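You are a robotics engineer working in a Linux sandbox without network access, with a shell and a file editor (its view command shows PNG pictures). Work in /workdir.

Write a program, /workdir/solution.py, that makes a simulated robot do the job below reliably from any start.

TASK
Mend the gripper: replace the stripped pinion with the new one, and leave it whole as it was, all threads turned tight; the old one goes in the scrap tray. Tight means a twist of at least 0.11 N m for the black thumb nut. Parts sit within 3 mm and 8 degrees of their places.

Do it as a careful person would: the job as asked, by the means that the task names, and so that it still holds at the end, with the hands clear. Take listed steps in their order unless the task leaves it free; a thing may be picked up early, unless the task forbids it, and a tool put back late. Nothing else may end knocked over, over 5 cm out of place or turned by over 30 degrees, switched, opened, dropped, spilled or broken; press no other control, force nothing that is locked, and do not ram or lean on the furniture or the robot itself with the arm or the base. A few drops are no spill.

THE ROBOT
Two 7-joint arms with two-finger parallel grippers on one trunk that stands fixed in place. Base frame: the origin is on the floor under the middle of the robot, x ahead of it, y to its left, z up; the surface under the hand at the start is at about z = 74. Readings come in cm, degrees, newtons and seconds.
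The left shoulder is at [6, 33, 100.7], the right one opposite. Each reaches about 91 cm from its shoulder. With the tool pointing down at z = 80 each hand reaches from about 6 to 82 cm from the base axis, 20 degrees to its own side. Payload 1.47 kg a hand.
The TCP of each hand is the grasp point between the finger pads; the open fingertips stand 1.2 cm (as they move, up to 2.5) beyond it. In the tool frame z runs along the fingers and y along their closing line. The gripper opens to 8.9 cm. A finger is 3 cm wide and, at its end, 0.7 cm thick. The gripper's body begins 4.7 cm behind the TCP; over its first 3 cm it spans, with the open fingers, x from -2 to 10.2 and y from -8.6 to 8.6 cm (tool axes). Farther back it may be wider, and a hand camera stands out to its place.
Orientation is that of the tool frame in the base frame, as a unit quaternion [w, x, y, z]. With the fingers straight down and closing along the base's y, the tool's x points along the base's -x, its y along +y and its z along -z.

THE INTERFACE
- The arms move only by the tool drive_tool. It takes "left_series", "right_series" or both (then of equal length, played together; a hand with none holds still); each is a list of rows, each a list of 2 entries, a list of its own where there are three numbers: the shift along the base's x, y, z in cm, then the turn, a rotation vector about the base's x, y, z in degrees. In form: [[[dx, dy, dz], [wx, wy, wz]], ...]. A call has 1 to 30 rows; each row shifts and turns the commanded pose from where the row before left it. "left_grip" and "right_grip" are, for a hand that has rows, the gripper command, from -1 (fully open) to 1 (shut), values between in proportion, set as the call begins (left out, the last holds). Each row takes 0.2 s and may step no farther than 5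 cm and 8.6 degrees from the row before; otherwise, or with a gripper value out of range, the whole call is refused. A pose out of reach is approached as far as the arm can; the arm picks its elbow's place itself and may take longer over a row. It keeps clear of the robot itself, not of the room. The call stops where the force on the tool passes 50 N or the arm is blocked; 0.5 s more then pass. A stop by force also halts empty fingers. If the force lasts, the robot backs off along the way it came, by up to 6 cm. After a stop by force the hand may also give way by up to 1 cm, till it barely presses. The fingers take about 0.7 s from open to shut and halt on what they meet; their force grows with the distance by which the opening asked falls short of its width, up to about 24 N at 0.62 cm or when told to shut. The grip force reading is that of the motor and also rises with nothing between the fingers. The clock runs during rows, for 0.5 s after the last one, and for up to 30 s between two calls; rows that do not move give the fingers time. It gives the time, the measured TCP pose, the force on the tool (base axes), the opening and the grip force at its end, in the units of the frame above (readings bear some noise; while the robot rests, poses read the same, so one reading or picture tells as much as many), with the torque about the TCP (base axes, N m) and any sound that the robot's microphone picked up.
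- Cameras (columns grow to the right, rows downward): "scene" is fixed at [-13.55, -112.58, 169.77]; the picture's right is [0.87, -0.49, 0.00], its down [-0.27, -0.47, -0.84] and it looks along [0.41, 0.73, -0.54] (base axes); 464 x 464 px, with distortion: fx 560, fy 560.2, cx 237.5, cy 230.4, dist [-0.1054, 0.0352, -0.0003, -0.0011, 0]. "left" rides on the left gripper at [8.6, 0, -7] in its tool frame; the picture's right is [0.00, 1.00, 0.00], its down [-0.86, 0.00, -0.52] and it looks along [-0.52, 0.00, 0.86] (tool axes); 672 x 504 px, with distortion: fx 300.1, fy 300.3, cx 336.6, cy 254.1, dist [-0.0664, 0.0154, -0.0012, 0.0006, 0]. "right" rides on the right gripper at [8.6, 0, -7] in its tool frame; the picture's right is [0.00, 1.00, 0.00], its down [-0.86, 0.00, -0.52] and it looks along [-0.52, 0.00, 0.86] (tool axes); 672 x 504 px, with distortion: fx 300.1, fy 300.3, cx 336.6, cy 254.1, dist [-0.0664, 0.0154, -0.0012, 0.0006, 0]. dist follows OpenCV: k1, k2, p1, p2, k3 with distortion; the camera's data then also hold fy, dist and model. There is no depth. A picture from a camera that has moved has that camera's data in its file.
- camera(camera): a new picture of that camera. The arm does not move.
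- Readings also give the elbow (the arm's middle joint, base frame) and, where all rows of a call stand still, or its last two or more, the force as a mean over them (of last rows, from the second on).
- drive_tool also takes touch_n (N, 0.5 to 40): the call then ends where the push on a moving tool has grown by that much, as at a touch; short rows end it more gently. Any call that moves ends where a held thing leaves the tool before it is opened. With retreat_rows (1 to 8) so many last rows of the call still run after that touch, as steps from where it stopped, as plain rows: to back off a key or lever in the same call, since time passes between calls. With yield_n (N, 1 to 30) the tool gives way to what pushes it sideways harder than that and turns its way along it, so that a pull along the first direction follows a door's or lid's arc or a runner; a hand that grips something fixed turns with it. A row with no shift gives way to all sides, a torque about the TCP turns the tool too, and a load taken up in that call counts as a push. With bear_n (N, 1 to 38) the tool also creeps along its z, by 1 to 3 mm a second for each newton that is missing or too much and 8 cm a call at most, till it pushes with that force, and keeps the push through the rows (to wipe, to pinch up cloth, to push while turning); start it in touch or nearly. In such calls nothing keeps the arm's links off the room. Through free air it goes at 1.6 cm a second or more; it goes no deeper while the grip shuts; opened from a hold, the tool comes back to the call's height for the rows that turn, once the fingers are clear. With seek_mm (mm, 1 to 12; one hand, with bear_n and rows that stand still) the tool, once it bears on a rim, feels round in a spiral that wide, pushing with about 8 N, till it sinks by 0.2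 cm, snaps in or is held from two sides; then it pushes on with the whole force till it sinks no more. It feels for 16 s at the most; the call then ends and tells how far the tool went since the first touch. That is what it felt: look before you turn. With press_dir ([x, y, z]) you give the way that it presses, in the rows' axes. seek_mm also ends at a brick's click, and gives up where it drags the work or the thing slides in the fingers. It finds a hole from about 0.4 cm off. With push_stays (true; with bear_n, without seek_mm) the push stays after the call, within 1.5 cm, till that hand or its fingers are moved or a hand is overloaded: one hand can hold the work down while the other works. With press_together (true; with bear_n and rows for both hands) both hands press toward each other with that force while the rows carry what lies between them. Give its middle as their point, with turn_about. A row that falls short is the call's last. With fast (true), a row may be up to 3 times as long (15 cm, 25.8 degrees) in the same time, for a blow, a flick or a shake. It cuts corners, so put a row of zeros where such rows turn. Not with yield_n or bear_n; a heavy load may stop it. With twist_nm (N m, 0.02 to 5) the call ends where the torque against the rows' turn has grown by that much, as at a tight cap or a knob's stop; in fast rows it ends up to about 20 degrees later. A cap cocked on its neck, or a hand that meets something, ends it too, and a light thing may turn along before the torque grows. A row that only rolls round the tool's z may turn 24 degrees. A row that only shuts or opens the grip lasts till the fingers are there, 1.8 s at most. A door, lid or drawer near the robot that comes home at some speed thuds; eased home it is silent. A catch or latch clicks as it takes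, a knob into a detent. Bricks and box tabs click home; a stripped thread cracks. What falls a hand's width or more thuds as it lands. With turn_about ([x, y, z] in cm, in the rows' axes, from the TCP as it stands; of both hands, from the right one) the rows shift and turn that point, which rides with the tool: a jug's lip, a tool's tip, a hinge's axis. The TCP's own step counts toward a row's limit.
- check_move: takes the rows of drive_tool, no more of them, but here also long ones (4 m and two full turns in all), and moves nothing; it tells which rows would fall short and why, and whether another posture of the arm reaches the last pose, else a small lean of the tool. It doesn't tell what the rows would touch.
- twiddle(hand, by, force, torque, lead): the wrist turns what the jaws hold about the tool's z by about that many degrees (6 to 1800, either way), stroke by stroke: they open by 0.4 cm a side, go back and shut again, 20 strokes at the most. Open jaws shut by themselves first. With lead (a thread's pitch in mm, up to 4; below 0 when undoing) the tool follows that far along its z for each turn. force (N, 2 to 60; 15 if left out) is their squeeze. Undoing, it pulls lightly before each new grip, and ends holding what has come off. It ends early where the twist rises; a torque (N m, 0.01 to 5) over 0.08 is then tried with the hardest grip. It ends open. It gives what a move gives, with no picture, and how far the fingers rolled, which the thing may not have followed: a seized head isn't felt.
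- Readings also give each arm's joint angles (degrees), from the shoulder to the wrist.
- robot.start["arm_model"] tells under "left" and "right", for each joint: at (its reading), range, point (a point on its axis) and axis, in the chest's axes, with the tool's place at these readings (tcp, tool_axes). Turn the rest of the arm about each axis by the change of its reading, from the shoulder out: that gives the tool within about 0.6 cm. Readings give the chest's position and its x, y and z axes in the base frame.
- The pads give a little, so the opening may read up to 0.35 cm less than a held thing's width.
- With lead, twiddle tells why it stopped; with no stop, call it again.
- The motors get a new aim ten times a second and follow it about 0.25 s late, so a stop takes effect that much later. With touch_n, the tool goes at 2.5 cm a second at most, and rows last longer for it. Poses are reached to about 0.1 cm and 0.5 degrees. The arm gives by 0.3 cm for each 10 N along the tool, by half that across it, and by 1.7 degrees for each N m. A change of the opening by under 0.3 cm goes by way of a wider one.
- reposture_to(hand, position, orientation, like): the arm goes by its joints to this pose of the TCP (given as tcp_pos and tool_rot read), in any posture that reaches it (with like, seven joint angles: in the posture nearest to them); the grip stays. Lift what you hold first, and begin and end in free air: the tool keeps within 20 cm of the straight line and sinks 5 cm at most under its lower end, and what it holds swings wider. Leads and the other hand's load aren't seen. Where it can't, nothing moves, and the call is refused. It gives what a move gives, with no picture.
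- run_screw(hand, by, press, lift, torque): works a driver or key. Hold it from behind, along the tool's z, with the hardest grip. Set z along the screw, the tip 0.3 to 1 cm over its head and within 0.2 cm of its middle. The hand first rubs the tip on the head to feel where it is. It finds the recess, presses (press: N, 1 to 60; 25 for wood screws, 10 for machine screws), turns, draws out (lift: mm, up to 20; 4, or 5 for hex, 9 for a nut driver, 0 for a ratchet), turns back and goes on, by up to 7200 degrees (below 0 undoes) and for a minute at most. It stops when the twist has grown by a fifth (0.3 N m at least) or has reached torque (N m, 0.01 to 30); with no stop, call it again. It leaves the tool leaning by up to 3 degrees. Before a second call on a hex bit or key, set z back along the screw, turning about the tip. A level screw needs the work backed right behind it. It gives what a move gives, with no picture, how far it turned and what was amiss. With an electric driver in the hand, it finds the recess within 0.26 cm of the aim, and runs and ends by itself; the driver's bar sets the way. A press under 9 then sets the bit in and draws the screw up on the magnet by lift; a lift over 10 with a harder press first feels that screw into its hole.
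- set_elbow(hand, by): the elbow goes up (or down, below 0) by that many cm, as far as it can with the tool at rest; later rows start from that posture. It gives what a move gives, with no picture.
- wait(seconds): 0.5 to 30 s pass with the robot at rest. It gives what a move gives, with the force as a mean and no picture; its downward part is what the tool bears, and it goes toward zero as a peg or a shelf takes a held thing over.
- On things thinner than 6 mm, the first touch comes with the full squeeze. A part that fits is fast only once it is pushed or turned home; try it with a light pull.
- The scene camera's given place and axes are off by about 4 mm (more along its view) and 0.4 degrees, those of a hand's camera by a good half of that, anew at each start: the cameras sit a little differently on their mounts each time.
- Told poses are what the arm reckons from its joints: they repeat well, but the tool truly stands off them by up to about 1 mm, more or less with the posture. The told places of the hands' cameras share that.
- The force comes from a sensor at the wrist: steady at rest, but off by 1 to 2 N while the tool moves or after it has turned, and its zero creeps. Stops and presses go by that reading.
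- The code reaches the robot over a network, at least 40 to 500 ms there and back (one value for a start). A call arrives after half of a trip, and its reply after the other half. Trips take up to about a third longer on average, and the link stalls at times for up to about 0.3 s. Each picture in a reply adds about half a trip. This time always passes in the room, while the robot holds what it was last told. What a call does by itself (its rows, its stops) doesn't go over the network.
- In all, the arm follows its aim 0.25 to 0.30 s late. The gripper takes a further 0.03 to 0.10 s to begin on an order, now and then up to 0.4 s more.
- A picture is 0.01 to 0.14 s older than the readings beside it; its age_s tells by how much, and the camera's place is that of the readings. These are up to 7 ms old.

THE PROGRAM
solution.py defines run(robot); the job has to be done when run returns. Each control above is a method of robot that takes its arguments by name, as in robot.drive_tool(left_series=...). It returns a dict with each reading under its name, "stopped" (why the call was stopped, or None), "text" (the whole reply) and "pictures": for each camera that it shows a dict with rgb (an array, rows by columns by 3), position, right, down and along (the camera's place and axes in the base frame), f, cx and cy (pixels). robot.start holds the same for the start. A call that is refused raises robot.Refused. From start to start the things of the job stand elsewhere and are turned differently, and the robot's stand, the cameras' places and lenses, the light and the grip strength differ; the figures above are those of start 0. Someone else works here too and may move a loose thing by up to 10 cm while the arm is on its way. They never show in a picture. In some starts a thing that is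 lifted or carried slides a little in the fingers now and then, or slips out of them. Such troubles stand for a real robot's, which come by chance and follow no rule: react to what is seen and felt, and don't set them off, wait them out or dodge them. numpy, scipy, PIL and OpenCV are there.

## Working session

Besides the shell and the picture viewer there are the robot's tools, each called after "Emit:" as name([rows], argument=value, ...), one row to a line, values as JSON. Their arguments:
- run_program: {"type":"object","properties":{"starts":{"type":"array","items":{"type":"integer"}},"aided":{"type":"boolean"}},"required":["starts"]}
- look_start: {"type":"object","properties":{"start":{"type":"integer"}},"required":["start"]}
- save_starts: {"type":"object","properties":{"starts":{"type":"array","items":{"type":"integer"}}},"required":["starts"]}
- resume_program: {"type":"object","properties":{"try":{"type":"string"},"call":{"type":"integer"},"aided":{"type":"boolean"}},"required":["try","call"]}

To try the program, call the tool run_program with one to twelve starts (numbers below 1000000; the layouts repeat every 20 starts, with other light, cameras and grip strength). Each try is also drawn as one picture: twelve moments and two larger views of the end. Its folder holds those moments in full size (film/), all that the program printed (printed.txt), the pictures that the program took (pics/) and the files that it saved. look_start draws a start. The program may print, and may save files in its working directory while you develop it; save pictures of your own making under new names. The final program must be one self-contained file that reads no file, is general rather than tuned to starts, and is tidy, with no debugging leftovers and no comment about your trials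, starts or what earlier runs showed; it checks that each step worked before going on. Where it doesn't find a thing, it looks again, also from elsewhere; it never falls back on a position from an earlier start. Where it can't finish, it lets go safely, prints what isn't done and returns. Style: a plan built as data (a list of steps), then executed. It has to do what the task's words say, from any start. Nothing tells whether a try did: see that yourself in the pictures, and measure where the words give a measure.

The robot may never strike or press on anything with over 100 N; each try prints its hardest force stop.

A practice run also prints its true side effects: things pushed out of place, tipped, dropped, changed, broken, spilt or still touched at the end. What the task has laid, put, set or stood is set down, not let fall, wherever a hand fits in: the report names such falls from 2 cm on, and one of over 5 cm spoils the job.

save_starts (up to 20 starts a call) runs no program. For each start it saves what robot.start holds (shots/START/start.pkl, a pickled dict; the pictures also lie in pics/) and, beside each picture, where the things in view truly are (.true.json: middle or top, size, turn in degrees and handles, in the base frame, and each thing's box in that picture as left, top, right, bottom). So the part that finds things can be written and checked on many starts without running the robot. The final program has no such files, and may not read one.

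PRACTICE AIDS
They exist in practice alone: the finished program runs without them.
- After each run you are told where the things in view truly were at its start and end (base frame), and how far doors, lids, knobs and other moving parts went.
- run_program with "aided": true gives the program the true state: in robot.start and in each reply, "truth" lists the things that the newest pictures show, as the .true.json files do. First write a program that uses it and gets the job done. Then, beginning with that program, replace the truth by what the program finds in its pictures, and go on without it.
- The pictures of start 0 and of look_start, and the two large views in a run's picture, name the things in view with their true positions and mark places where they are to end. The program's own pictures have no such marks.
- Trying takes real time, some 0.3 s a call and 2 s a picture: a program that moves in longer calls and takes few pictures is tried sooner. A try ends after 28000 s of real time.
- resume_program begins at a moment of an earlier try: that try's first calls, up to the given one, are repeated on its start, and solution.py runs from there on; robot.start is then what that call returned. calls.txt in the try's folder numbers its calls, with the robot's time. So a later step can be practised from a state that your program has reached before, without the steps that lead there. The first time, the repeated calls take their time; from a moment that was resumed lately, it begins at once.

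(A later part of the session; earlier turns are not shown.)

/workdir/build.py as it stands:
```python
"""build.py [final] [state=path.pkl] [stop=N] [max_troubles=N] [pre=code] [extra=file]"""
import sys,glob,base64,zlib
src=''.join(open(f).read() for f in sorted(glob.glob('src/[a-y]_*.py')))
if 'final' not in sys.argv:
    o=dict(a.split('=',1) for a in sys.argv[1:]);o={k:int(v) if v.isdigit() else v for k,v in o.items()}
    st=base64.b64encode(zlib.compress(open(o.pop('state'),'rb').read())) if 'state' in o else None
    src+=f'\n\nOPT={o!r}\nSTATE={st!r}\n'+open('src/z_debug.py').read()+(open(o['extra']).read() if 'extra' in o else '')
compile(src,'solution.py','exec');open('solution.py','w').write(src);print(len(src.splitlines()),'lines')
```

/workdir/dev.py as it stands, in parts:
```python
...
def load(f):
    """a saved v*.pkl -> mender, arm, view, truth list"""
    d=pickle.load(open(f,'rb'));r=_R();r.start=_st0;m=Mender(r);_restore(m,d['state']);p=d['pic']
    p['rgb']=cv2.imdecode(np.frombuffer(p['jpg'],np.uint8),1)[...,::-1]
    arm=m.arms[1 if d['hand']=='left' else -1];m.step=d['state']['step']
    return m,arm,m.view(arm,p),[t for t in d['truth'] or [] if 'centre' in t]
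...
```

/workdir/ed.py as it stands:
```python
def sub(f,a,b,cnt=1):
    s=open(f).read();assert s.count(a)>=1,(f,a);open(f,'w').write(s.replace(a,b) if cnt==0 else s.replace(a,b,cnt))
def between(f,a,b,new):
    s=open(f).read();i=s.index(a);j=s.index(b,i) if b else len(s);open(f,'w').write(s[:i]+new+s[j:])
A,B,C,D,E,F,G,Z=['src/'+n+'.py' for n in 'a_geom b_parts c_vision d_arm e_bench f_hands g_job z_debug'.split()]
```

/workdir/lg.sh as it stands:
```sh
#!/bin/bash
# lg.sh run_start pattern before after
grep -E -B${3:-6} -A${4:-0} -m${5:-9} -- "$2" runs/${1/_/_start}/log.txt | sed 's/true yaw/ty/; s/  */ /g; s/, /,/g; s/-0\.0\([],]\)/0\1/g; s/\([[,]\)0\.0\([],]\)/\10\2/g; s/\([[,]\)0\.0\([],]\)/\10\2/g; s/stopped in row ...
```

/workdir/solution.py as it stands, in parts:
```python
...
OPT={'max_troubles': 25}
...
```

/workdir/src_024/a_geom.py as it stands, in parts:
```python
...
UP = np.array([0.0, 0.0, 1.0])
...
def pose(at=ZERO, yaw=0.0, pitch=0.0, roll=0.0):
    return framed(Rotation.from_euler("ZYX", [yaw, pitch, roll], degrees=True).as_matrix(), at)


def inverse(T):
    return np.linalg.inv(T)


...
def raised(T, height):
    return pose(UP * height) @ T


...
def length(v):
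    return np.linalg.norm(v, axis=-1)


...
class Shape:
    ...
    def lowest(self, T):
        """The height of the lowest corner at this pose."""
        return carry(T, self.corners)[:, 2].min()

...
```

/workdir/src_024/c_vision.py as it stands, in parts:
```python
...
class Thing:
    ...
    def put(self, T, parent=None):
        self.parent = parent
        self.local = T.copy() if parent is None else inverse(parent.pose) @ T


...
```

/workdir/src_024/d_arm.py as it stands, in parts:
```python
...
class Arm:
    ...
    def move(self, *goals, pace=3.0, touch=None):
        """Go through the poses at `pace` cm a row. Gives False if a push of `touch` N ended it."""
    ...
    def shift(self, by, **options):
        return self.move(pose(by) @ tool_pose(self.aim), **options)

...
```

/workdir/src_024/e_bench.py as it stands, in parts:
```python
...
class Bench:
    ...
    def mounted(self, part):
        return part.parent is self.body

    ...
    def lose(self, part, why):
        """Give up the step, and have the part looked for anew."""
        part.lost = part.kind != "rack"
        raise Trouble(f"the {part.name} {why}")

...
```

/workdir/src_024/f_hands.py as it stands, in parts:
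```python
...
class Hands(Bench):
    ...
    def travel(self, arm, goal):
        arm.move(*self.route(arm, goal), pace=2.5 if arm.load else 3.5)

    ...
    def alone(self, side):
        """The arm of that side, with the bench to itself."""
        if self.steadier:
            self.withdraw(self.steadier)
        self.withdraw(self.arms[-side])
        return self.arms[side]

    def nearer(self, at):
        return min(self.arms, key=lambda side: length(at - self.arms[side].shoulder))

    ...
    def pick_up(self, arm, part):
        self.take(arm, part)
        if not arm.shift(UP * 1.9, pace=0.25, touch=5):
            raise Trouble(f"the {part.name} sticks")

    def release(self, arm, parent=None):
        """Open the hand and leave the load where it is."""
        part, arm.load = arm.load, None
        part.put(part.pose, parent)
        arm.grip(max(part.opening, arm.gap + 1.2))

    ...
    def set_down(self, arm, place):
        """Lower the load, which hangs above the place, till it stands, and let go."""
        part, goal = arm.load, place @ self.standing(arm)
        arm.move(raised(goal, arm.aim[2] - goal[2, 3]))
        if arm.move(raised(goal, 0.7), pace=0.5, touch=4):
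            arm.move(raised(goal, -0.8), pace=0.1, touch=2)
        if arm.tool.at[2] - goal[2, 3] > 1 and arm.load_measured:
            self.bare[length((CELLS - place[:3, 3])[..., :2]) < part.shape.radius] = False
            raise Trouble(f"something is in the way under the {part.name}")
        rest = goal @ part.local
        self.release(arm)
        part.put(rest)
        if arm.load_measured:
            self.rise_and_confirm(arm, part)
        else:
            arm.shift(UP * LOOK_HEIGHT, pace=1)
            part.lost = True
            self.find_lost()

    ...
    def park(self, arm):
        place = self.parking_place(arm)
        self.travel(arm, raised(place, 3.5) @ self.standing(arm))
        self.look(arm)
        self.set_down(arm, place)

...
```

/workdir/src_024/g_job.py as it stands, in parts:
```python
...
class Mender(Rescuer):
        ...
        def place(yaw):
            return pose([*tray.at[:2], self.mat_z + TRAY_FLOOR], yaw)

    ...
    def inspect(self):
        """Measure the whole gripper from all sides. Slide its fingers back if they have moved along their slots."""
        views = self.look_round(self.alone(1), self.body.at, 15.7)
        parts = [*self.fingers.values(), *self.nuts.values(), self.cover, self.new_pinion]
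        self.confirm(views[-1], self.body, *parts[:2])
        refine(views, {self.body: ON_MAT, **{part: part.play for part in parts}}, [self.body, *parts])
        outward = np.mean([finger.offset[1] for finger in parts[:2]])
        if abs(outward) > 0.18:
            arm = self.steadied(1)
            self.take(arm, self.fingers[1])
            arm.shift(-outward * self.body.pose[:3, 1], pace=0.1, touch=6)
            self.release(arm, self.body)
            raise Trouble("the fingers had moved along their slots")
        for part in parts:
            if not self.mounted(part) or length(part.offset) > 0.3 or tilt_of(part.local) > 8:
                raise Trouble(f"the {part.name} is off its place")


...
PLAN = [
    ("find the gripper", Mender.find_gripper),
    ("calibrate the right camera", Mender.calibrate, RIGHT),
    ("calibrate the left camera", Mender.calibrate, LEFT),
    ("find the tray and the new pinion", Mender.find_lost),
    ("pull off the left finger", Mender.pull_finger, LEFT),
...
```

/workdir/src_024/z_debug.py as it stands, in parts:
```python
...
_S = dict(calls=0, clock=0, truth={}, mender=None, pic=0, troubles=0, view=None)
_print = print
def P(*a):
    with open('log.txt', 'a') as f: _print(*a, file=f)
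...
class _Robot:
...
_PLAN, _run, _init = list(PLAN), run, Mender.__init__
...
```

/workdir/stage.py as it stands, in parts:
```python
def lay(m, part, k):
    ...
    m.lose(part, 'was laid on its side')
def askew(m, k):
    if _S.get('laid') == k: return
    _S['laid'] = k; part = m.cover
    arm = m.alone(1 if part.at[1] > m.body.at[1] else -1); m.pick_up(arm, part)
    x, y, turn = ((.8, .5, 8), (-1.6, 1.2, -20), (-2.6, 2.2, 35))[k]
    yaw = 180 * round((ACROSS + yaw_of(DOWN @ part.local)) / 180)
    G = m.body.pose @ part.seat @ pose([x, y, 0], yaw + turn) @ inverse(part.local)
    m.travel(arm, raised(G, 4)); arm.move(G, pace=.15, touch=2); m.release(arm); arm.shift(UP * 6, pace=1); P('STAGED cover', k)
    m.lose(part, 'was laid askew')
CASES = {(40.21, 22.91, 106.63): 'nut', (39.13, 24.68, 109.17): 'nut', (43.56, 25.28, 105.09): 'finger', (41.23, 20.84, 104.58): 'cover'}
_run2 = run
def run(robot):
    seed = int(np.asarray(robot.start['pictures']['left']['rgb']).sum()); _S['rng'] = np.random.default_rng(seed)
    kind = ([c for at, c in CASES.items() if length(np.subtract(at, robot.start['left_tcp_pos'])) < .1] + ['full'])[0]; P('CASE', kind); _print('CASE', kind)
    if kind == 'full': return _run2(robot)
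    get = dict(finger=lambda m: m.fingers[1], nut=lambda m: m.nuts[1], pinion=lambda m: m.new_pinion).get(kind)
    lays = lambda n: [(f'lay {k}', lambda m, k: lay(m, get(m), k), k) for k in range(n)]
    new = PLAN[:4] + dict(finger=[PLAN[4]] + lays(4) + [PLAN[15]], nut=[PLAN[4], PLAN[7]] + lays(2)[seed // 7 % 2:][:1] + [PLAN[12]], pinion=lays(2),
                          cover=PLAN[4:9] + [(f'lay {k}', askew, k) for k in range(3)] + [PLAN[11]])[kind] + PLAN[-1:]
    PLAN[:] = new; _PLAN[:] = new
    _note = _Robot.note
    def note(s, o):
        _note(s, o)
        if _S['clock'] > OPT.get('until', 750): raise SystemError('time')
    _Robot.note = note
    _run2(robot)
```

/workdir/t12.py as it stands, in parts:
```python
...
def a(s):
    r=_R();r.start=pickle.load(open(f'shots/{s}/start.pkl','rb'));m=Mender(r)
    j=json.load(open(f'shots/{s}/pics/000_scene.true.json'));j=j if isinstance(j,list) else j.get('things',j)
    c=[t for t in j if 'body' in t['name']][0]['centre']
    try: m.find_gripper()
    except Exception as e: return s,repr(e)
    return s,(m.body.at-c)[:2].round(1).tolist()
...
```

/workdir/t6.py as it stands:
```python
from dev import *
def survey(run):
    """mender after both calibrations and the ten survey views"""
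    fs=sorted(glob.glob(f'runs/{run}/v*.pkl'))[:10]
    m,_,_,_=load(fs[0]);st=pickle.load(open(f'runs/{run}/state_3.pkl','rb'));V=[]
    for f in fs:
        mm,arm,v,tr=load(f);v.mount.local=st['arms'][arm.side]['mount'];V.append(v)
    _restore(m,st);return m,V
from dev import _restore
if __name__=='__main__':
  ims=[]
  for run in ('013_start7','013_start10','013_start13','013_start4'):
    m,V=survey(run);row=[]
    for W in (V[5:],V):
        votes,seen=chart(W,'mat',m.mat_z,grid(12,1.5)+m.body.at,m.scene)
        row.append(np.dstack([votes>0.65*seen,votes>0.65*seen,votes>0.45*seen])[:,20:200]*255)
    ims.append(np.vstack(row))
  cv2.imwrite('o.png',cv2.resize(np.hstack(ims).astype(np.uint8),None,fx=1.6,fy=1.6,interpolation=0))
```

```bash
cd /workdir && cat > /tmp/e.py <<'EOF'
from ed import *
import pickle
sub(F,'''        rest = goal @ part.local
        self.release(arm)
        part.put(rest)
''','''        held = goal @ part.local
        self.release(arm)
        part.put(raised(held, place[2, 3] - part.shape.lowest(held)))
''')
sub(G,'abs(outward) > 0.18','abs(outward) > 0.15')
cases={45:'finger 1',52:'finger 1',46:'finger -1',49:'finger -1',57:'finger -1',43:'nut 1',47:'nut -1',54:'nut -1',58:'cover 1',51:'cover 1',48:'pinion 1',55:'old 1'}
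C={tuple(pickle.load(open(f'shots/{s}/start.pkl','rb'))['left_tcp_pos']):c for s,c in cases.items()}
between('stage.py','def askew','',f'''def askew(m, k):
    if _S.get('laid') == k: return
    _S['laid'] = k; part = m.cover
    arm = m.alone(part.side); m.pick_up(arm, part)
    x, y, turn = ((.8, .5, 8), (-1.6, 1.2, -20), (-2.6, 2.2, 35))[k]
    G = m.body.pose @ part.seat @ pose([x, y, 0], turn * _S['rng'].choice([-1, 1])) @ inverse(part.local)
    m.travel(arm, raised(G, 4)); arm.move(G, pace=.15, touch=2); m.release(arm); arm.shift(UP * 6, pace=1); P('STAGED cover', k)
    m.lose(part, 'was laid askew')
def out(m):
    if m.mounted(m.old_pinion):
        arm = m.alone(m.nearer(m.tray.at)); m.pick_up(arm, m.old_pinion); m.park(arm)
CASES = {C!r}
_run2 = run
def run(robot):
    seed = int(np.asarray(robot.start['pictures']['left']['rgb']).sum()); _S['rng'] = np.random.default_rng(seed)
    kind, side = ([c for at, c in CASES.items() if length(np.subtract(at, robot.start['left_tcp_pos'])) < .1] + ['full 1'])[0].split(); P('CASE', kind, side); _print('CASE', kind, side)
    if kind == 'full': return _run2(robot)
    side = int(side); r = side < 0
    get = dict(finger=lambda m: m.fingers[side], nut=lambda m: m.nuts[side], pinion=lambda m: m.new_pinion, old=lambda m: m.old_pinion).get(kind)
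    lays = lambda n: [(f'lay {{k}}', lambda m, k: lay(m, get(m), k), k) for k in range(n)]
    new = PLAN[:4] + dict(finger=[PLAN[4 + r]] + lays(4) + [PLAN[15 - r]], nut=[PLAN[4 + r], PLAN[7 - r]] + lays(2)[seed // 7 % 2:][:1] + [PLAN[12 + r]], pinion=lays(4),
                          old=PLAN[4:9] + [('out', out)] + lays(2)[1:] + [PLAN[9]],
                          cover=PLAN[4:9] + [(f'lay {{k}}', askew, k) for k in range(3)] + [PLAN[11]])[kind] + PLAN[-1:]
    PLAN[:] = new; _PLAN[:] = new
    _note = _Robot.note
    def note(s, o):
        _note(s, o)
        if _S['clock'] > OPT.get('until', 750): raise SystemError('time')
    _Robot.note = note
    _run2(robot)
''')
EOF
python3 - < /tmp/e.py && python3 mock.py 015_start5 | tail -1 && python3 build.py max_troubles=14 extra=stage.py until=1150 && grep CASES stage.py | head -1 && cp -r src src_025
```

```text
015_start5 True 564 [('left fing', -11, 8, -180, 0.1), ('right fin', -11, -8, 90, 0.1), ('right nut', -11, -15, 90, 0.1), ('left nut', -16, 13, -90, 0.1), ('cover', -15, -23, -180, 0.6), ('left nut', -16, 13, -90, 0.1), ('left nut', -11, 30, -90, 1.5), ('left nut', -16, 13, -90, 0.1), ('left nut', -11, 30, -90, 1.2), ('right nut', -11, -15, 90, 0.1), ('right nut', -13, -29, 90, 0.6)]
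1905 lines
CASES = {(43.56, 25.28, 105.09): 'finger 1', (44.59, 27.36, 100.87): 'finger 1', (38.88, 25.09, 105.37): 'finger -1', (45.43, 41.18, 110.95): 'finger -1', (38.87, 4.91, 107.91): 'finger -1', (42.77, 17.7, 107.44): 'nut 1', (36.69, 13.62, 110.18): 'nut -1', (36.26, 28.73, 110.72): 'nut -1', (41.23, 20.84, 104.58): 'cover 1', (35.61, 16.48, 109.04): 'cover 1', (38.01, 26.41, 109.7): 'pinion 1', (43.7, 15.2, 103.57): 'old 1'}
```

Emit:
run_program(starts=[43,45,46,47,48,49,51,52,54,55,57,58], aided=true)

```text
start 43: the program ran to its end; ended at 906 s after 367 calls; force stops 0; side effects: none; picture: runs/025_start43/film.png
truly, at the start (base frame, cm): new pinion middle [49.4, 15.0, 76.0], turned 60.0 degrees; grey gear cover middle [48.0, 3.0, 80.6], turned -90.0 degrees; white toothed rack middle [46.2, 1.7, 80.2], turned -90.0 degrees; orange gripper finger middle [47.3, -0.4, 83.7], turned -90.0 degrees; black thumb nut middle [50.3, -1.8, 80.8], turned -90.0 degrees; orange gripper finger middle [48.7, 6.4, 83.7], turned 90.0 degrees; black thumb nut middle [45.7, 7.8, 80.8], turned -90.0 degrees; stripped pinion middle [48.0, 2.9, 80.2], turned -90.0 degrees; scrap tray top [46.5, -19.5, 75.2], turned -90.0 degrees; scrap tray middle [46.5, -19.5, 75.9], turned -90.0 degrees; teal gripper body middle [48.0, 3.0, 77.8], turned -90.0 degrees; grey work mat middle [44.5, 3.0, 74.9], turned -90.0 degrees; gripper leaflet middle [74.7, 4.6, 87.3], turned -94.0 degrees
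truly, at the end (base frame, cm): new pinion middle [49.4, 15.1, 76.0], turned 60.0 degrees; grey gear cover middle [48.1, 2.8, 80.6], turned -91.0 degrees; white toothed rack middle [46.2, 1.6, 80.2], turned -91.0 degrees; white toothed rack middle [50.0, 4.0, 80.2], turned 88.0 degrees; orange gripper finger middle [47.3, -0.5, 83.7], turned -91.0 degrees; black thumb nut middle [50.3, -2.0, 80.8], turned -91.0 degrees; orange gripper finger middle [37.6, 10.8, 78.2], turned 90.0 degrees; black thumb nut middle [45.9, 7.7, 80.8], turned 87.0 degrees; stripped pinion middle [48.1, 2.7, 80.2], turned -95.0 degrees; scrap tray top [46.5, -19.4, 75.2], turned -90.0 degrees; scrap tray middle [46.5, -19.4, 75.9], turned -90.0 degrees; teal gripper body middle [48.1, 2.8, 77.8], turned -91.0 degrees
CASE nut 1
While trying to lay 1: the left nut was laid on its side
While trying to fit and tighten the left nut: the left nut has not taken the thread: it needs turning over
The gripper is mended and the stripped pinion is in the scrap tray.

start 45: the program ran to its end; ended at 586 s after 248 calls; force stops 0; side effects: none; picture: runs/025_start45/film.png
truly, at the start (base frame, cm): new pinion middle [57.3, 17.5, 76.0], turned 34.0 degrees; grey gear cover middle [58.0, 8.0, 80.6], turned -90.0 degrees; white toothed rack middle [56.1, 6.7, 80.2], turned -90.0 degrees; orange gripper finger middle [57.3, 4.6, 83.7], turned -90.0 degrees; black thumb nut middle [60.3, 3.2, 80.8], turned -90.0 degrees; orange gripper finger middle [58.7, 11.4, 83.7], turned 90.0 degrees; black thumb nut middle [55.7, 12.8, 80.8], turned -90.0 degrees; stripped pinion middle [58.0, 7.9, 80.2], turned -90.0 degrees; scrap tray top [56.5, -14.5, 75.2], turned -90.0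 degrees; scrap tray middle [56.5, -14.5, 75.9], turned -90.0 degrees; teal gripper body middle [58.0, 8.0, 77.8], turned -90.0 degrees; grey work mat middle [54.5, 8.0, 74.9], turned -90.0 degrees
truly, at the end (base frame, cm): new pinion middle [57.3, 17.5, 76.0], turned 34.0 degrees; grey gear cover middle [58.1, 7.8, 80.6], turned -90.0 degrees; white toothed rack middle [60.0, 9.1, 80.2], turned 90.0 degrees; orange gripper finger middle [57.4, 4.4, 83.7], turned -90.0 degrees; black thumb nut middle [60.4, 3.0, 80.8], turned -90.0 degrees; orange gripper finger middle [58.8, 11.2, 83.7], turned 89.0 degrees; black thumb nut middle [55.8, 12.6, 80.8], turned -90.0 degrees; stripped pinion middle [58.1, 7.7, 80.2], turned -92.0 degrees; scrap tray top [56.5, -14.5, 75.2], turned -90.0 degrees; scrap tray middle [56.5, -14.5, 75.9], turned -90.0 degrees
CASE finger 1
While trying to lay 1: the left finger has slipped from the hand
While trying to lay 3: the left finger was laid on its side
While trying to press on the left finger: the left finger has slipped from the hand
The gripper is mended and the stripped pinion is in the scrap tray.

start 46: the program ran to its end; ended at 379 s after 187 calls; force stops 0; side effects: none; picture: runs/025_start46/film.png
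truly, at the start (base frame, cm): new pinion middle [55.7, 6.1, 76.0], turned 82.0 degrees; grey gear cover middle [48.0, 8.0, 80.6], turned -90.0 degrees; white toothed rack middle [46.2, 6.7, 80.2], turned -90.0 degrees; orange gripper finger middle [47.3, 4.6, 83.7], turned -90.0 degrees; black thumb nut middle [50.3, 3.2, 80.8], turned -90.0 degrees; orange gripper finger middle [48.7, 11.4, 83.7], turned 90.0 degrees; black thumb nut middle [45.7, 12.8, 80.8], turned -90.0 degrees; stripped pinion middle [48.0, 7.9, 80.2], turned -90.0 degrees; scrap tray top [50.7, -4.3, 75.2], turned -178.0 degrees; teal gripper body middle [48.0, 8.0, 77.8], turned -90.0 degrees; grey work mat middle [44.5, 8.0, 74.9], turned -90.0 degrees; scrap tray middle [50.7, -4.3, 75.9], turned -178.0 degrees
truly, at the end (base frame, cm): new pinion middle [55.7, 6.1, 76.0], turned 82.0 degrees; grey gear cover middle [48.0, 8.0, 80.6], turned -90.0 degrees; white toothed rack middle [46.1, 6.9, 80.2], turned -90.0 degrees; white toothed rack middle [49.9, 9.3, 80.2], turned 90.0 degrees; orange gripper finger middle [40.5, 17.8, 75.7], turned -136.0 degrees; black thumb nut middle [50.3, 3.2, 80.8], turned -90.0 degrees; orange gripper finger middle [48.7, 11.4, 83.7], turned 90.0 degrees; black thumb nut middle [45.7, 12.8, 80.8], turned -90.0 degrees; stripped pinion middle [48.0, 7.9, 80.2], turned -95.0 degrees; scrap tray top [50.7, -4.3, 75.2], turned -178.0 degrees; grey work mat middle [44.5, 8.0, 74.9], turned -90.0 degrees; teal gripper body middle [48.0, 8.0, 77.8], turned -90.0 degrees; scrap tray middle [50.7, -4.3, 75.9], turned -178.0 degrees
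CASE finger -1
While trying to lay 0: the right finger was laid on its side
While trying to lay 1: the right finger was laid on its side
While trying to lay 1: the right arm fell short of its goal
While trying to lay 1: the right arm fell short of its goal
While trying to lay 1: the right arm fell short of its goal
While trying to lay 1: the right arm fell short of its goal
While trying to lay 1: the right arm fell short of its goal
While trying to lay 1: the right arm fell short of its goal
While trying to lay 1: the right arm fell short of its goal
Not done: lay 1; lay 2; lay 3; press on the right finger; take the hands away.
While letting go: the right arm fell short of its goal
While letting go: the right arm fell short of its goal

start 47: the program ran to its end; ended at 707 s after 278 calls; force stops 0; side effects: none; picture: runs/025_start47/film.png
truly, at the start (base frame, cm): new pinion middle [50.5, 8.1, 76.0], turned -146.0 degrees; grey gear cover middle [58.0, 3.0, 80.6], turned -90.0 degrees; orange gripper finger middle [57.3, -0.4, 83.7], turned -90.0 degrees; black thumb nut middle [60.3, -1.8, 80.8], turned -90.0 degrees; orange gripper finger middle [58.7, 6.4, 83.7], turned 90.0 degrees; black thumb nut middle [55.7, 7.8, 80.8], turned -90.0 degrees; stripped pinion middle [58.0, 2.9, 80.2], turned -90.0 degrees; scrap tray top [68.6, -4.2, 75.2], turned 89.0 degrees; teal gripper body middle [58.0, 3.0, 77.8], turned -90.0 degrees; grey work mat middle [54.5, 3.0, 74.9], turned -90.0 degrees
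truly, at the end (base frame, cm): new pinion middle [46.5, 10.7, 76.0], turned 66.0 degrees; grey gear cover middle [58.0, 3.1, 80.6], turned -90.0 degrees; white toothed rack middle [56.2, 2.1, 80.2], turned -90.0 degrees; white toothed rack middle [59.9, 4.1, 80.2], turned 90.0 degrees; orange gripper finger middle [46.5, -4.7, 78.2], turned -89.0 degrees; black thumb nut middle [60.4, -1.7, 80.8], turned -51.0 degrees; orange gripper finger middle [58.8, 6.2, 83.7], turned 90.0 degrees; black thumb nut middle [55.7, 7.9, 80.8], turned -90.0 degrees; stripped pinion middle [58.0, 3.0, 80.2], turned -101.0 degrees; scrap tray top [68.6, -4.2, 75.2], turned 89.0 degrees
CASE nut -1
While trying to lay 0: the right nut was laid on its side
The gripper is mended and the stripped pinion is in the scrap tray.

start 48: the program ran to its end; ended at 812 s after 345 calls; force stops 0; side effects: none; picture: runs/025_start48/film.png
truly, at the start (base frame, cm): new pinion middle [49.2, 17.8, 76.0], turned 174.0 degrees; grey gear cover middle [48.0, 8.0, 80.6], turned -90.0 degrees; white toothed rack middle [46.2, 6.7, 80.2], turned -90.0 degrees; orange gripper finger middle [47.3, 4.6, 83.7], turned -90.0 degrees; black thumb nut middle [50.3, 3.2, 80.8], turned -90.0 degrees; orange gripper finger middle [48.7, 11.4, 83.7], turned 90.0 degrees; black thumb nut middle [45.7, 12.8, 80.8], turned -90.0 degrees; stripped pinion middle [48.0, 7.9, 80.2], turned -90.0 degrees; scrap tray top [46.5, -14.5, 75.2], turned -90.0 degrees; scrap tray middle [46.5, -14.5, 75.9], turned -90.0 degrees; teal gripper body middle [48.0, 8.0, 77.8], turned -90.0 degrees; grey work mat middle [44.5, 8.0, 74.9], turned -90.0 degrees; gripper leaflet middle [77.5, 6.0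, 87.3], turned -87.0 degrees
truly, at the end (base frame, cm): new pinion middle [36.6, 16.1, 76.0], turned 67.0 degrees; grey gear cover middle [47.7, 7.6, 80.6], turned -85.0 degrees; orange gripper finger middle [47.2, 4.5, 83.7], turned -85.0 degrees; black thumb nut middle [50.4, 3.0, 80.8], turned -85.0 degrees; orange gripper finger middle [48.2, 11.0, 83.7], turned 94.0 degrees; black thumb nut middle [45.0, 12.2, 80.8], turned -85.0 degrees; scrap tray top [46.5, -14.5, 75.2], turned -90.0 degrees; scrap tray middle [46.5, -14.5, 75.9], turned -90.0 degrees; teal gripper body middle [47.7, 7.6, 77.8], turned -85.0 degrees; grey work mat middle [44.5, 8.0, 74.9], turned -90.0 degrees
CASE pinion 1
While trying to lay 0: the new pinion was laid on its side
While trying to lay 1: the new pinion was laid on its side
While trying to lay 1: the new pinion has slipped from the hand
While trying to lay 2: the new pinion was laid on its side
While trying to lay 3: the new pinion was laid on its side
While trying to lay 3: the new pinion has slipped from the hand
While trying to lay 3: the new pinion has slipped from the hand
The gripper is mended and the stripped pinion is in the scrap tray.

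start 49: the program ran to its end; ended at 751 s after 329 calls; force stops 0; side effects: none; picture: runs/025_start49/film.png
truly, at the start (base frame, cm): new pinion middle [32.8, 20.6, 76.0], turned 5.0 degrees; grey gear cover middle [43.0, 13.0, 80.6], turned -90.0 degrees; white toothed rack middle [41.1, 11.7, 80.2], turned -90.0 degrees; white toothed rack middle [44.8, 14.3, 80.2], turned 90.0 degrees; orange gripper finger middle [42.3, 9.6, 83.7], turned -90.0 degrees; black thumb nut middle [45.3, 8.2, 80.8], turned -90.0 degrees; orange gripper finger middle [43.7, 16.4, 83.7], turned 90.0 degrees; black thumb nut middle [40.7, 17.8, 80.8], turned -90.0 degrees; stripped pinion middle [43.0, 12.9, 80.2], turned -90.0 degrees; scrap tray top [41.5, -9.5, 75.2], turned -90.0 degrees; scrap tray middle [41.5, -9.5, 75.9], turned -90.0 degrees; teal gripper body middle [43.0, 13.0, 77.8], turned -90.0 degrees; grey work mat middle [39.5, 13.0, 74.9], turned -90.0 degrees
truly, at the end (base frame, cm): new pinion middle [32.8, 20.6, 76.0], turned 5.0 degrees; grey gear cover middle [42.9, 13.4, 80.6], turned -90.0 degrees; white toothed rack middle [41.1, 12.2, 80.2], turned -90.0 degrees; white toothed rack middle [44.8, 14.6, 80.2], turned 89.0 degrees; orange gripper finger middle [42.2, 10.1, 83.7], turned -91.0 degrees; black thumb nut middle [45.2, 8.5, 80.8], turned -90.0 degrees; orange gripper finger middle [43.7, 16.8, 83.7], turned 89.0 degrees; black thumb nut middle [40.7, 18.2, 80.8], turned -90.0 degrees; stripped pinion middle [42.9, 13.2, 80.2], turned -93.0 degrees; scrap tray top [41.5, -9.5, 75.2], turned -90.0 degrees; scrap tray middle [41.5, -9.5, 75.9], turned -90.0 degrees; teal gripper body middle [42.9, 13.4, 77.8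], turned -90.0 degrees; grey work mat middle [39.5, 13.0, 74.9], turned -90.0 degrees
CASE finger -1
While trying to lay 0: the right finger was laid on its side
While trying to lay 1: the right finger was laid on its side
While trying to lay 2: the right finger was laid on its side
While trying to lay 3: the right finger was laid on its side
The gripper is mended and the stripped pinion is in the scrap tray.

start 51: the program ran to its end; ended at 1150 s after 420 calls; force stops 0; side effects: none; picture: runs/025_start51/film.png
truly, at the start (base frame, cm): new pinion middle [50.5, 3.4, 76.0], turned 32.0 degrees; grey gear cover middle [43.0, 3.0, 80.6], turned -90.0 degrees; orange gripper finger middle [42.3, -0.4, 83.7], turned -90.0 degrees; black thumb nut middle [45.3, -1.8, 80.8], turned -90.0 degrees; orange gripper finger middle [43.7, 6.4, 83.7], turned 90.0 degrees; black thumb nut middle [40.7, 7.8, 80.8], turned -90.0 degrees; stripped pinion middle [43.0, 2.9, 80.2], turned -90.0 degrees; scrap tray top [31.0, 9.8, 75.2], turned -92.0 degrees; scrap tray middle [31.0, 9.8, 75.9], turned -92.0 degrees; teal gripper body middle [43.0, 3.0, 77.8], turned -90.0 degrees; grey work mat middle [39.5, 3.0, 74.9], turned -90.0 degrees
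truly, at the end (base frame, cm): new pinion middle [51.8, 8.6, 76.0], turned 40.0 degrees; grey gear cover middle [37.2, 9.1, 77.5], turned -100.0 degrees; white toothed rack middle [41.1, 2.1, 80.2], turned -89.0 degrees; white toothed rack middle [44.9, 4.4, 80.2], turned 90.0 degrees; orange gripper finger middle [31.2, -4.6, 78.2], turned -91.0 degrees; black thumb nut middle [36.8, -10.0, 75.4], turned -122.0 degrees; orange gripper finger middle [33.1, 21.4, 78.2], turned 90.0 degrees; black thumb nut middle [25.9, 25.0, 75.4], turned -30.0 degrees; stripped pinion middle [43.0, 3.0, 80.2], turned -96.0 degrees; scrap tray top [31.0, 9.8, 75.2], turned -93.0 degrees; scrap tray middle [31.0, 9.8, 75.9], turned -93.0 degrees; teal gripper body middle [43.0, 3.2, 77.8], turned -89.0 degrees; grey work mat middle [39.5, 3.0, 74.9], turned -90.0 degrees
CASE cover 1
While trying to lay 0: the cover was laid askew
While trying to lay 1: the cover was laid askew
While trying to lay 2: the cover was laid askew
While trying to lay 2: the cover cannot be found
SystemError: time

start 52: the program ran to its end; ended at 785 s after 316 calls; force stops 0; side effects: none; picture: runs/025_start52/film.png
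truly, at the start (base frame, cm): new pinion middle [48.3, 29.1, 76.0], turned -52.0 degrees; grey gear cover middle [48.0, 3.0, 80.6], turned -90.0 degrees; white toothed rack middle [46.2, 1.7, 80.2], turned -90.0 degrees; white toothed rack middle [49.8, 4.3, 80.2], turned 90.0 degrees; orange gripper finger middle [47.3, -0.4, 83.7], turned -90.0 degrees; black thumb nut middle [50.3, -1.8, 80.8], turned -90.0 degrees; orange gripper finger middle [48.7, 6.4, 83.7], turned 90.0 degrees; black thumb nut middle [45.7, 7.8, 80.8], turned -90.0 degrees; stripped pinion middle [48.0, 2.9, 80.2], turned -90.0 degrees; scrap tray top [36.2, 13.0, 75.2], turned -173.0 degrees; scrap tray middle [36.2, 13.0, 75.9], turned -173.0 degrees; teal gripper body middle [48.0, 3.0, 77.8], turned -90.0 degrees; grey work mat middle [44.5, 3.0, 74.9], turned -90.0 degrees
truly, at the end (base frame, cm): grey gear cover middle [48.1, 2.9, 80.6], turned -90.0 degrees; white toothed rack middle [46.3, 1.6, 80.2], turned -90.0 degrees; white toothed rack middle [50.0, 4.1, 80.2], turned 90.0 degrees; orange gripper finger middle [47.4, -0.5, 83.7], turned -90.0 degrees; black thumb nut middle [50.4, -2.0, 80.8], turned -90.0 degrees; orange gripper finger middle [49.0, 6.3, 83.7], turned 89.0 degrees; black thumb nut middle [45.8, 7.7, 80.8], turned -90.0 degrees; stripped pinion middle [48.1, 2.7, 80.2], turned -93.0 degrees; scrap tray top [36.2, 13.0, 75.2], turned -173.0 degrees; scrap tray middle [36.2, 13.0, 75.9], turned -173.0 degrees; teal gripper body middle [48.1, 2.9, 77.8], turned -90.0 degrees
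CASE finger 1
While trying to lay 0: the left finger was laid on its side
While trying to lay 1: the left finger was laid on its side
While trying to lay 2: the left finger was laid on its side
While trying to lay 3: the left finger was laid on its side
The gripper is mended and the stripped pinion is in the scrap tray.

start 54: the program ran to its end; ended at 1038 s after 455 calls; force stops 0; side effects: none; picture: runs/025_start54/film.png
truly, at the start (base frame, cm): new pinion middle [47.1, 34.1, 76.0], turned 76.0 degrees; grey gear cover middle [43.0, 13.0, 80.6], turned -90.0 degrees; white toothed rack middle [41.1, 11.7, 80.2], turned -90.0 degrees; orange gripper finger middle [42.3, 9.6, 83.7], turned -90.0 degrees; black thumb nut middle [45.3, 8.2, 80.8], turned -90.0 degrees; orange gripper finger middle [43.7, 16.4, 83.7], turned 90.0 degrees; black thumb nut middle [40.7, 17.8, 80.8], turned -90.0 degrees; stripped pinion middle [43.0, 12.9, 80.2], turned -90.0 degrees; scrap tray top [41.5, -9.5, 75.2], turned -90.0 degrees; scrap tray middle [41.5, -9.5, 75.9], turned -90.0 degrees; teal gripper body middle [43.0, 13.0, 77.8], turned -90.0 degrees; grey work mat middle [39.5, 13.0, 74.9], turned -90.0 degrees; gripper leaflet middle [76.5, 5.3, 87.3], turned -76.0 degrees
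truly, at the end (base frame, cm): new pinion middle [47.1, 34.0, 76.0], turned 76.0 degrees; grey gear cover middle [42.7, 13.3, 80.6], turned -89.0 degrees; white toothed rack middle [40.8, 12.1, 80.2], turned -89.0 degrees; white toothed rack middle [44.6, 14.6, 80.2], turned 91.0 degrees; orange gripper finger middle [31.1, 5.2, 78.2], turned -90.0 degrees; black thumb nut middle [45.1, 8.6, 80.8], turned -52.0 degrees; orange gripper finger middle [43.4, 16.7, 83.7], turned 91.0 degrees; black thumb nut middle [40.4, 18.1, 80.8], turned -89.0 degrees; stripped pinion middle [42.7, 13.2, 80.2], turned -92.0 degrees; scrap tray top [41.5, -9.6, 75.2], turned -90.0 degrees; scrap tray middle [41.5, -9.6, 75.9], turned -90.0 degrees; teal gripper body middle [42.7, 13.3, 77.8], turned -89.0 degrees; grey work mat middle [39.5, 12.9, 74.9], turned -90.0 degrees
CASE nut -1
While trying to lay 0: the right nut was laid on its side
While trying to lay 0: the right arm fell short of its goal
While trying to lay 0: the right arm fell short of its goal
While trying to fit and tighten the right nut: the right nut has not taken the thread: it needs turning over
While trying to fit and tighten the right nut: the right arm fell short of its goal
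While trying to fit and tighten the right nut: the right nut is not between the fingers as it should be
The gripper is mended and the stripped pinion is in the scrap tray.

start 55: the program ran to its end; ended at 664 s after 334 calls; force stops 0; side effects: none; picture: runs/025_start55/film.png
truly, at the start (base frame, cm): new pinion middle [48.5, 19.7, 76.0], turned -106.0 degrees; grey gear cover middle [43.0, -2.0, 80.6], turned -90.0 degrees; white toothed rack middle [41.2, -3.3, 80.2], turned -90.0 degrees; white toothed rack middle [44.8, -0.7, 80.2], turned 90.0 degrees; orange gripper finger middle [42.3, -5.4, 83.7], turned -90.0 degrees; black thumb nut middle [45.3, -6.8, 80.8], turned -90.0 degrees; orange gripper finger middle [43.7, 1.4, 83.7], turned 90.0 degrees; black thumb nut middle [40.7, 2.8, 80.8], turned -90.0 degrees; stripped pinion middle [43.0, -2.1, 80.2], turned -90.0 degrees; scrap tray top [41.5, -24.5, 75.2], turned -90.0 degrees; scrap tray middle [41.5, -24.5, 75.9], turned -90.0 degrees; teal gripper body middle [43.0, -2.0, 77.8], turned -90.0 degrees; grey work mat middle [39.5, -2.0, 74.9], turned -90.0 degrees; gripper leaflet middle [71.7, -7.7, 87.3], turned -81.0 degrees
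truly, at the end (base frame, cm): new pinion middle [48.5, 19.7, 76.0], turned -106.0 degrees; grey gear cover middle [30.4, -27.9, 75.5], turned -90.0 degrees; white toothed rack middle [41.3, -3.1, 80.2], turned -90.0 degrees; white toothed rack middle [45.1, -0.8, 80.2], turned 90.0 degrees; orange gripper finger middle [31.2, -10.0, 78.2], turned -90.0 degrees; black thumb nut middle [32.2, -17.2, 75.4], turned -118.0 degrees; orange gripper finger middle [32.1, 5.3, 78.2], turned 1.0 degrees; black thumb nut middle [37.5, 10.9, 75.4], turned -20.0 degrees; stripped pinion middle [41.5, -24.1, 76.4], turned 115.0 degrees; scrap tray top [41.5, -24.5, 75.2], turned -90.0 degrees; scrap tray middle [41.5, -24.5, 75.9], turned -90.0 degrees; teal gripper body middle [43.2, -2.0, 77.8], turned -90.0 degrees
CASE old 1
While trying to lay 1: the stripped pinion was laid on its side
The gripper is mended and the stripped pinion is in the scrap tray.

start 57: the program ran to its end; ended at 953 s after 370 calls; force stops 0; side effects: none; picture: runs/025_start57/film.png
truly, at the start (base frame, cm): new pinion middle [32.0, -7.1, 76.0], turned 117.0 degrees; grey gear cover middle [43.0, -7.0, 80.6], turned -90.0 degrees; white toothed rack middle [41.2, -8.3, 80.2], turned -90.0 degrees; orange gripper finger middle [42.3, -10.4, 83.7], turned -90.0 degrees; black thumb nut middle [45.3, -11.8, 80.8], turned -90.0 degrees; orange gripper finger middle [43.7, -3.6, 83.7], turned 90.0 degrees; black thumb nut middle [40.7, -2.2, 80.8], turned -90.0 degrees; stripped pinion middle [43.0, -7.1, 80.2], turned -90.0 degrees; scrap tray top [41.5, -29.5, 75.2], turned -90.0 degrees; teal gripper body middle [43.0, -7.0, 77.8], turned -90.0 degrees; scrap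 tray middle [41.5, -29.5, 75.9], turned -90.0 degrees; grey work mat middle [39.5, -7.0, 74.9], turned -90.0 degrees
truly, at the end (base frame, cm): new pinion middle [32.0, -7.1, 76.0], turned 117.0 degrees; grey gear cover middle [43.2, -6.9, 80.6], turned -90.0 degrees; white toothed rack middle [41.4, -8.2, 80.2], turned -90.0 degrees; white toothed rack middle [45.1, -5.7, 80.2], turned 90.0 degrees; orange gripper finger middle [42.5, -10.3, 83.7], turned -90.0 degrees; black thumb nut middle [45.6, -11.7, 80.8], turned -90.0 degrees; orange gripper finger middle [44.0, -3.6, 83.7], turned 90.0 degrees; black thumb nut middle [40.9, -2.2, 80.8], turned -90.0 degrees; stripped pinion middle [43.3, -7.1, 80.2], turned -94.0 degrees; scrap tray top [41.5, -29.5, 75.2], turned -90.0 degrees; scrap tray middle [41.5, -29.5, 75.9], turned -90.0 degrees; teal gripper body middle [43.2, -6.9, 77.8], turned -90.0 degrees; grey work mat middle [39.5, -7.0, 74.9], turned -90.0 degrees
CASE finger -1
While trying to lay 0: the right finger was laid on its side
While trying to lay 1: the right finger was laid on its side
While trying to lay 1: the right finger has slipped from the hand
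While trying to lay 2: the right finger was laid on its side
While trying to lay 3: the right finger was laid on its side
The gripper is mended and the stripped pinion is in the scrap tray.

start 58: the program ran to its end; ended at 1167 s after 450 calls; force stops 0; side effects: none; picture: runs/025_start58/film.png
truly, at the start (base frame, cm): new pinion middle [67.1, 0.3, 76.0], turned -56.0 degrees; grey gear cover middle [58.0, 3.0, 80.6], turned -90.0 degrees; orange gripper finger middle [57.3, -0.4, 83.7], turned -90.0 degrees; black thumb nut middle [60.3, -1.8, 80.8], turned -90.0 degrees; orange gripper finger middle [58.7, 6.4, 83.7], turned 90.0 degrees; black thumb nut middle [55.7, 7.8, 80.8], turned -90.0 degrees; stripped pinion middle [58.0, 2.9, 80.2], turned -90.0 degrees; scrap tray top [56.5, -19.5, 75.2], turned -90.0 degrees; scrap tray middle [56.5, -19.5, 75.9], turned -90.0 degrees; teal gripper body middle [58.0, 3.0, 77.8], turned -90.0 degrees; grey work mat middle [54.5, 3.0, 74.9], turned -90.0 degrees
truly, at the end (base frame, cm): new pinion middle [67.1, 0.3, 76.0], turned -56.0 degrees; grey gear cover middle [51.5, 7.7, 77.4], turned -106.0 degrees; white toothed rack middle [56.1, 2.1, 80.2], turned -89.0 degrees; white toothed rack middle [59.9, 4.4, 80.2], turned 91.0 degrees; orange gripper finger middle [46.4, -4.6, 78.2], turned -90.0 degrees; black thumb nut middle [47.3, -11.7, 75.4], turned -41.0 degrees; orange gripper finger middle [47.5, 10.8, 78.2], turned 91.0 degrees; black thumb nut middle [47.4, 17.9, 75.4], turned -49.0 degrees; stripped pinion middle [58.0, 3.0, 80.2], turned -96.0 degrees; scrap tray top [56.5, -19.5, 75.2], turned -90.0 degrees; teal gripper body middle [58.0, 3.2, 77.8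], turned -90.0 degrees; grey work mat middle [54.5, 3.0, 74.9], turned -90.0 degrees; scrap tray middle [56.5, -19.5, 75.9], turned -90.0 degrees; gripper leaflet middle [89.1, -4.3, 87.3], turned -101.0 degrees
CASE cover 1
While trying to lay 0: the cover was laid askew
While trying to lay 1: the cover was laid askew
While trying to lay 2: the cover was laid askew
While trying to lay 2: the cover cannot be found
SystemError: time
```

```bash
cd /workdir; bash lg.sh 025_46 "fell short" 24 0 1 | cut -c1-200; echo ....; grep -a -A40 -m1 "fell short of its" runs/025_start46/log.txt | head -22 | cut -c1-330
```

```text
 identify right finger True False [ 36.53 -0.1 74.84 -179.64 0.08 0.51] tilt 1 rel [-11.43 -8.13 0.05] err [-0.05 0.02 0.05] ty -90.0 tilt 0 sup [0.9,0.9,0.9,0.9,0.9,0.9]
=== STEP 6 lay 1 call 144 t 310.6
#145 324.0 r n30 d[-0.03,-0.02,0,-0.01,0.05,-247.08] -> [36.65,-0.08,90.8] [114.9,0,0] F [-0.5,0,-0.2] Tz 0.0 g 8.88 0.0 j7 101.4 
#146 326.0 r n7 d[0,0,-5.83,0.01,-0.01,-24.71] -> [36.56,-0.11,85.01] [90.3,0,0] F [-0.1,0.1,0.1] Tz 0.0 g 8.88 0.1 j7 115.7 
#147 327.2 r n1 d[0,0,0,0,0,0] {grip: 0.1} -> [36.55,-0.11,85.01] [90.3,0,-0.2] F [-0.4,0.1,0.2] Tz -0.01 g 4.0 0.0 j7 115.7 
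#148 camera right
 sight right finger True [ 36.5 -0.07 74.8 -179.83 0.01 0.06] err [-0.08 0.03 0.01] ty -90.0 tilt 0 sup [0.92]
#149 check every row is in reach
#150 329.4 r n1 d[0,0,0,0,0,0] {grip: 0.28} -> [36.55,-0.11,85.01] [90.3,0,-0.2] F [-0.4,0.3,0.1] Tz 0.0 g 3.21 0.1 j7 115.7 
#151 331.6 r n8 d[-0.04,-1.75,3.96,25.0,0.1,-0.17] -> [36.57,-1.89,88.99] [89.9,-25.1,0.1] F [-0.1,-0.1,0.2] Tz -0.01 g 3.21 0.0 j7 89.2 
#152 336.6 r n22 d[-0.03,1.28,-8.73,-0.03,-0.04,0.09] {touch_n: 5} -> [36.57,-0.55,80.24] [90.4,-25.0,0.1] F [-0.4,-0.2,0] Tz -0.03 g 3.21 0.0 j7 96.2 
#153 337.9 r n1 d[0,0,0,0,0,0] {grip: 1.0} -> [36.57,-0.55,80.25] [90.4,-25.0,0.1] F [-0.1,0,0.2] Tz -0.01 g 1.81 23.0 j7 96.2 
#154 339.9 r n7 d[0,0,5.0,0,0,0] -> [36.56,-0.59,85.26] [90.4,-25.0,0.1] F [0.2,0,-0.3] Tz 0.01 g 1.81 23.1 j7 92.1 
#155 check every row is in reach
#156 345.4 r n23 d[2.63,19.72,-2.74,-60.11,-44.51,72.45] -> [39.17,19.19,82.5] [162.5,54.7,-0.2] F [-0.9,0.8,0.3] Tz -0.06 g 1.81 22.9 j7 132.7 
#157 348.0 r n10 d[-0.01,-0.02,-4.5,-0.09,-0.11,0.01] {touch_n: 4} -> [39.17,19.2,77.96] [162.4,54.7,-0.1] F [0,-0.3,-0.4] Tz 0.04 g 1.81 22.9 j7 136.1 
#158 350.1 r n9 d[0,0,-0.8,0,0,0] {touch_n: 2} -> [39.2,19.2,77.47] [162.8,55.2,0.1] F [0.3,0.1,0.4] Tz 0.01 g 1.81 22.6 j7 136.3 row 8: TOUCH
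#159 351.4 r n1 d[0,0,0,0,0,0] {grip: 0.1} -> [39.2,19.2,77.47] [162.8,55.2,0.1] F [0.2,0.1,0.2] Tz -0.02 g 4.0 0.0 j7 136.3 
#160 353.6 r n8 d[0,0,6.0,0,0,0] -> [39.17,19.19,83.48] [162.9,55.1,0.3] F [0,0.2,0.1] Tz -0.03 g 4.0 0.0 j7 131.9 
STAGED right finger 1 [-7.28 9.53 0. ] 80.26065226245667
PRINT While trying to lay 1: the right finger was laid on its side
#161 354.6 r n1 d[0,0,0,0,0,0] {grip: -0.08} -> [39.17,19.19,83.49] [162.8,55.2,0.1] F [0.1,0.1,0.3] Tz -0.02 g 4.8 0.0 j7 131.9 
#162 357.2 r n13 d[-4.31,1.34,3.14,0,0,0] {touch_n: 15} -> [36.15,20.16,85.66] [162.8,55.2,0.1] F [0,0,-0.1] Tz 0.01 g 4.8 0.0 j7 131.3 right hand out of reach,approached as far as the arm c
#163 358.1 r n23 d[-0.15,-60.16,14.14,33.72,42.11,-42.73] -> [36.16,20.15,85.78] [162.8,55.2,0.1] F [0,0.1,0] Tz -0.02 g 4.8 0.0 j7 131.3 right hand out of reach,approached as far as the arm
PRINT While trying to lay 1: the right arm fell short of its goal
....
PRINT While trying to lay 1: the right arm fell short of its goal
#164 359.1 r n1 d[0.0, 0.0, 0.0, 0.0, 0.0, 0.0] {'right_grip': -0.26} -> [36.16, 20.15, 85.78] [162.8, 55.2, 0.1] F [0.0, 0.0, -0.1] Tz 0.0 g 5.6 0.1 j7 131.3 
#165 360.0 r n13 d[-4.31, 1.34, 3.14, -0.0, -0.0, 0.0] {'touch_n': 15} -> [36.16, 20.15, 85.78] [162.8, 55.2, 0.1] F [0.1, -0.1, -0.1] Tz 0.0 g 5.6 0.0 j7 131.3 right hand out of reach, approached as far as the arm can: row 1 (row 1: the arm would meet the other arm; short by 0.5 cm and 0.0 degrees)
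#166 360.9 r n23 d[-0.16, -60.15, 14.02, 33.72, 42.11, -42.73] {} -> [36.16, 20.15, 85.78] [162.8, 55.2, 0.1] F [0.2, -0.1, 0.1] Tz 0.0 g 5.6 0.1 j7 131.3 right hand out of reach, approached as far as the arm can: row 1 (row 1: the arm would meet the other arm; short by 2.7 cm and 0.0 degrees)
PRINT While trying to lay 1: the right arm fell short of its goal
#167 361.9 r n1 d[0.0, 0.0, 0.0, 0.0, 0.0, 0.0] {'right_grip': -0.44} -> [36.16, 20.15, 85.78] [162.8, 55.2, 0.1] F [0.0, 0.0, 0.1] Tz -0.01 g 6.4 0.1 j7 131.3 
#168 362.7 r n13 d[-4.31, 1.34, 3.14, -0.0, -0.0, 0.0] {'touch_n': 15} -> [36.16, 20.15, 85.78] [162.8, 55.2, 0.1] F [0.1, -0.1, -0.1] Tz 0.01 g 6.4 0.0 j7 131.3 right hand out of reach, approached as far as the arm can: row 1 (row 1: the arm would meet the other arm; short by 0.5 cm and 0.0 degrees)
#169 363.6 r n23 d[-0.16, -60.15, 14.02, 33.72, 42.11, -42.73] {} -> [36.16, 20.15, 85.78] [162.8, 55.2, 0.1] F [-0.1, 0.0, 0.0] Tz 0.0 g 6.4 0.0 j7 131.3 right hand out of reach, approached as far as the arm can: row 1 (row 1: the arm would meet the other arm; short by 2.7 cm and 0.0 degrees)
PRINT While trying to lay 1: the right arm fell short of its goal
#170 364.6 r n1 d[0.0, 0.0, 0.0, 0.0, 0.0, 0.0] {'right_grip': -0.62} -> [36.16, 20.15, 85.78] [162.8, 55.2, 0.1] F [0.0, 0.1, 0.0] Tz -0.02 g 7.2 0.0 j7 131.3 
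#171 365.5 r n13 d[-4.31, 1.34, 3.14, -0.0, -0.0, 0.0] {'touch_n': 15} -> [36.16, 20.15, 85.78] [162.8, 55.2, 0.1] F [0.2, 0.0, -0.1] Tz -0.01 g 7.2 0.0 j7 131.3 right hand out of reach, approached as far as the arm can: row 1 (row 1: the arm would meet the other arm; short by 0.5 cm and 0.0 degrees)
#172 366.3 r n23 d[-0.16, -60.15, 14.02, 33.72, 42.11, -42.73] {} -> [36.16, 20.15, 85.78] [162.8, 55.2, 0.1] F [0.2, 0.0, 0.0] Tz 0.0 g 7.2 0.1 j7 131.3 right hand out of reach, approached as far as the arm can: row 1 (row 1: the arm would meet the other arm; short by 2.7 cm and 0.0 degrees)
PRINT While trying to lay 1: the right arm fell short of its goal
#173 367.4 r n1 d[0.0, 0.0, 0.0, 0.0, 0.0, 0.0] {'right_grip': -0.8} -> [36.16, 20.15, 85.78] [162.8, 55.2, 0.1] F [0.0, -0.1, 0.1] Tz 0.01 g 7.99 0.1 j7 131.3 
#174 368.2 r n13 d[-4.31, 1.34, 3.14, -0.0, -0.0, 0.0] {'touch_n': 15} -> [36.16, 20.15, 85.78] [162.8, 55.2, 0.1] F [0.1, -0.1, -0.1] Tz 0.01 g 7.99 0.0 j7 131.3 right hand out of reach, approached as far as the arm can: row 1 (row 1: the arm would meet the other arm; short by 0.5 cm and 0.0 degrees)
#175 369.1 r n23 d[-0.16, -60.15, 14.02, 33.72, 42.11, -42.73] {} -> [36.16, 20.15, 85.78] [162.8, 55.2, 0.1] F [0.0, -0.1, 0.0] Tz 0.01 g 7.99 0.1 j7 131.3 right hand out of reach, approached as far as the arm can: row 1 (row 1: the arm would meet the other arm; short by 2.7 cm and 0.0 degrees)
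PRINT While trying to lay 1: the right arm fell short of its goal
#176 370.1 r n1 d[0.0, 0.0, 0.0, 0.0, 0.0, 0.0] {'right_grip': -0.98} -> [36.16, 20.15, 85.78] [162.8, 55.2, 0.1] F [0.0, 0.0, -0.1] Tz 0.0 g 8.81 0.0 j7 131.3 
#177 371.0 r n13 d[-4.31, 1.34, 3.14, -0.0, -0.0, 0.0] {'touch_n': 15} -> [36.16, 20.15, 85.78] [162.8, 55.2, 0.1] F [0.2, 0.0, 0.0] Tz 0.0 g 8.81 0.1 j7 131.3 right hand out of reach, approached as far as the arm can: row 1 (row 1: the arm would meet the other arm; short by 0.5 cm and 0.0 degrees)
#178 371.8 r n23 d[-0.16, -60.15, 14.02, 33.72, 42.11, -42.73] {} -> [36.16, 20.15, 85.78] [162.8, 55.2, 0.1] F [0.0, 0.2, 0.0] Tz -0.03 g 8.81 0.0 j7 131.3 right hand out of reach, approached as far as the arm can: row 1 (row 1: the arm would meet the other arm; short by 2.7 cm and 0.0 degrees)
PRINT While trying to lay 1: the right arm fell short of its goal
#179 372.7 r n1 d[0.0, 0.0, 0.0, 0.0, 0.0, 0.0] {'right_grip': -1.0} -> [36.16, 20.15, 85.78] [162.8, 55.2, 0.1] F [0.1, 0.1, -0.1] Tz -0.01 g 8.81 0.0 j7 131.3 
```

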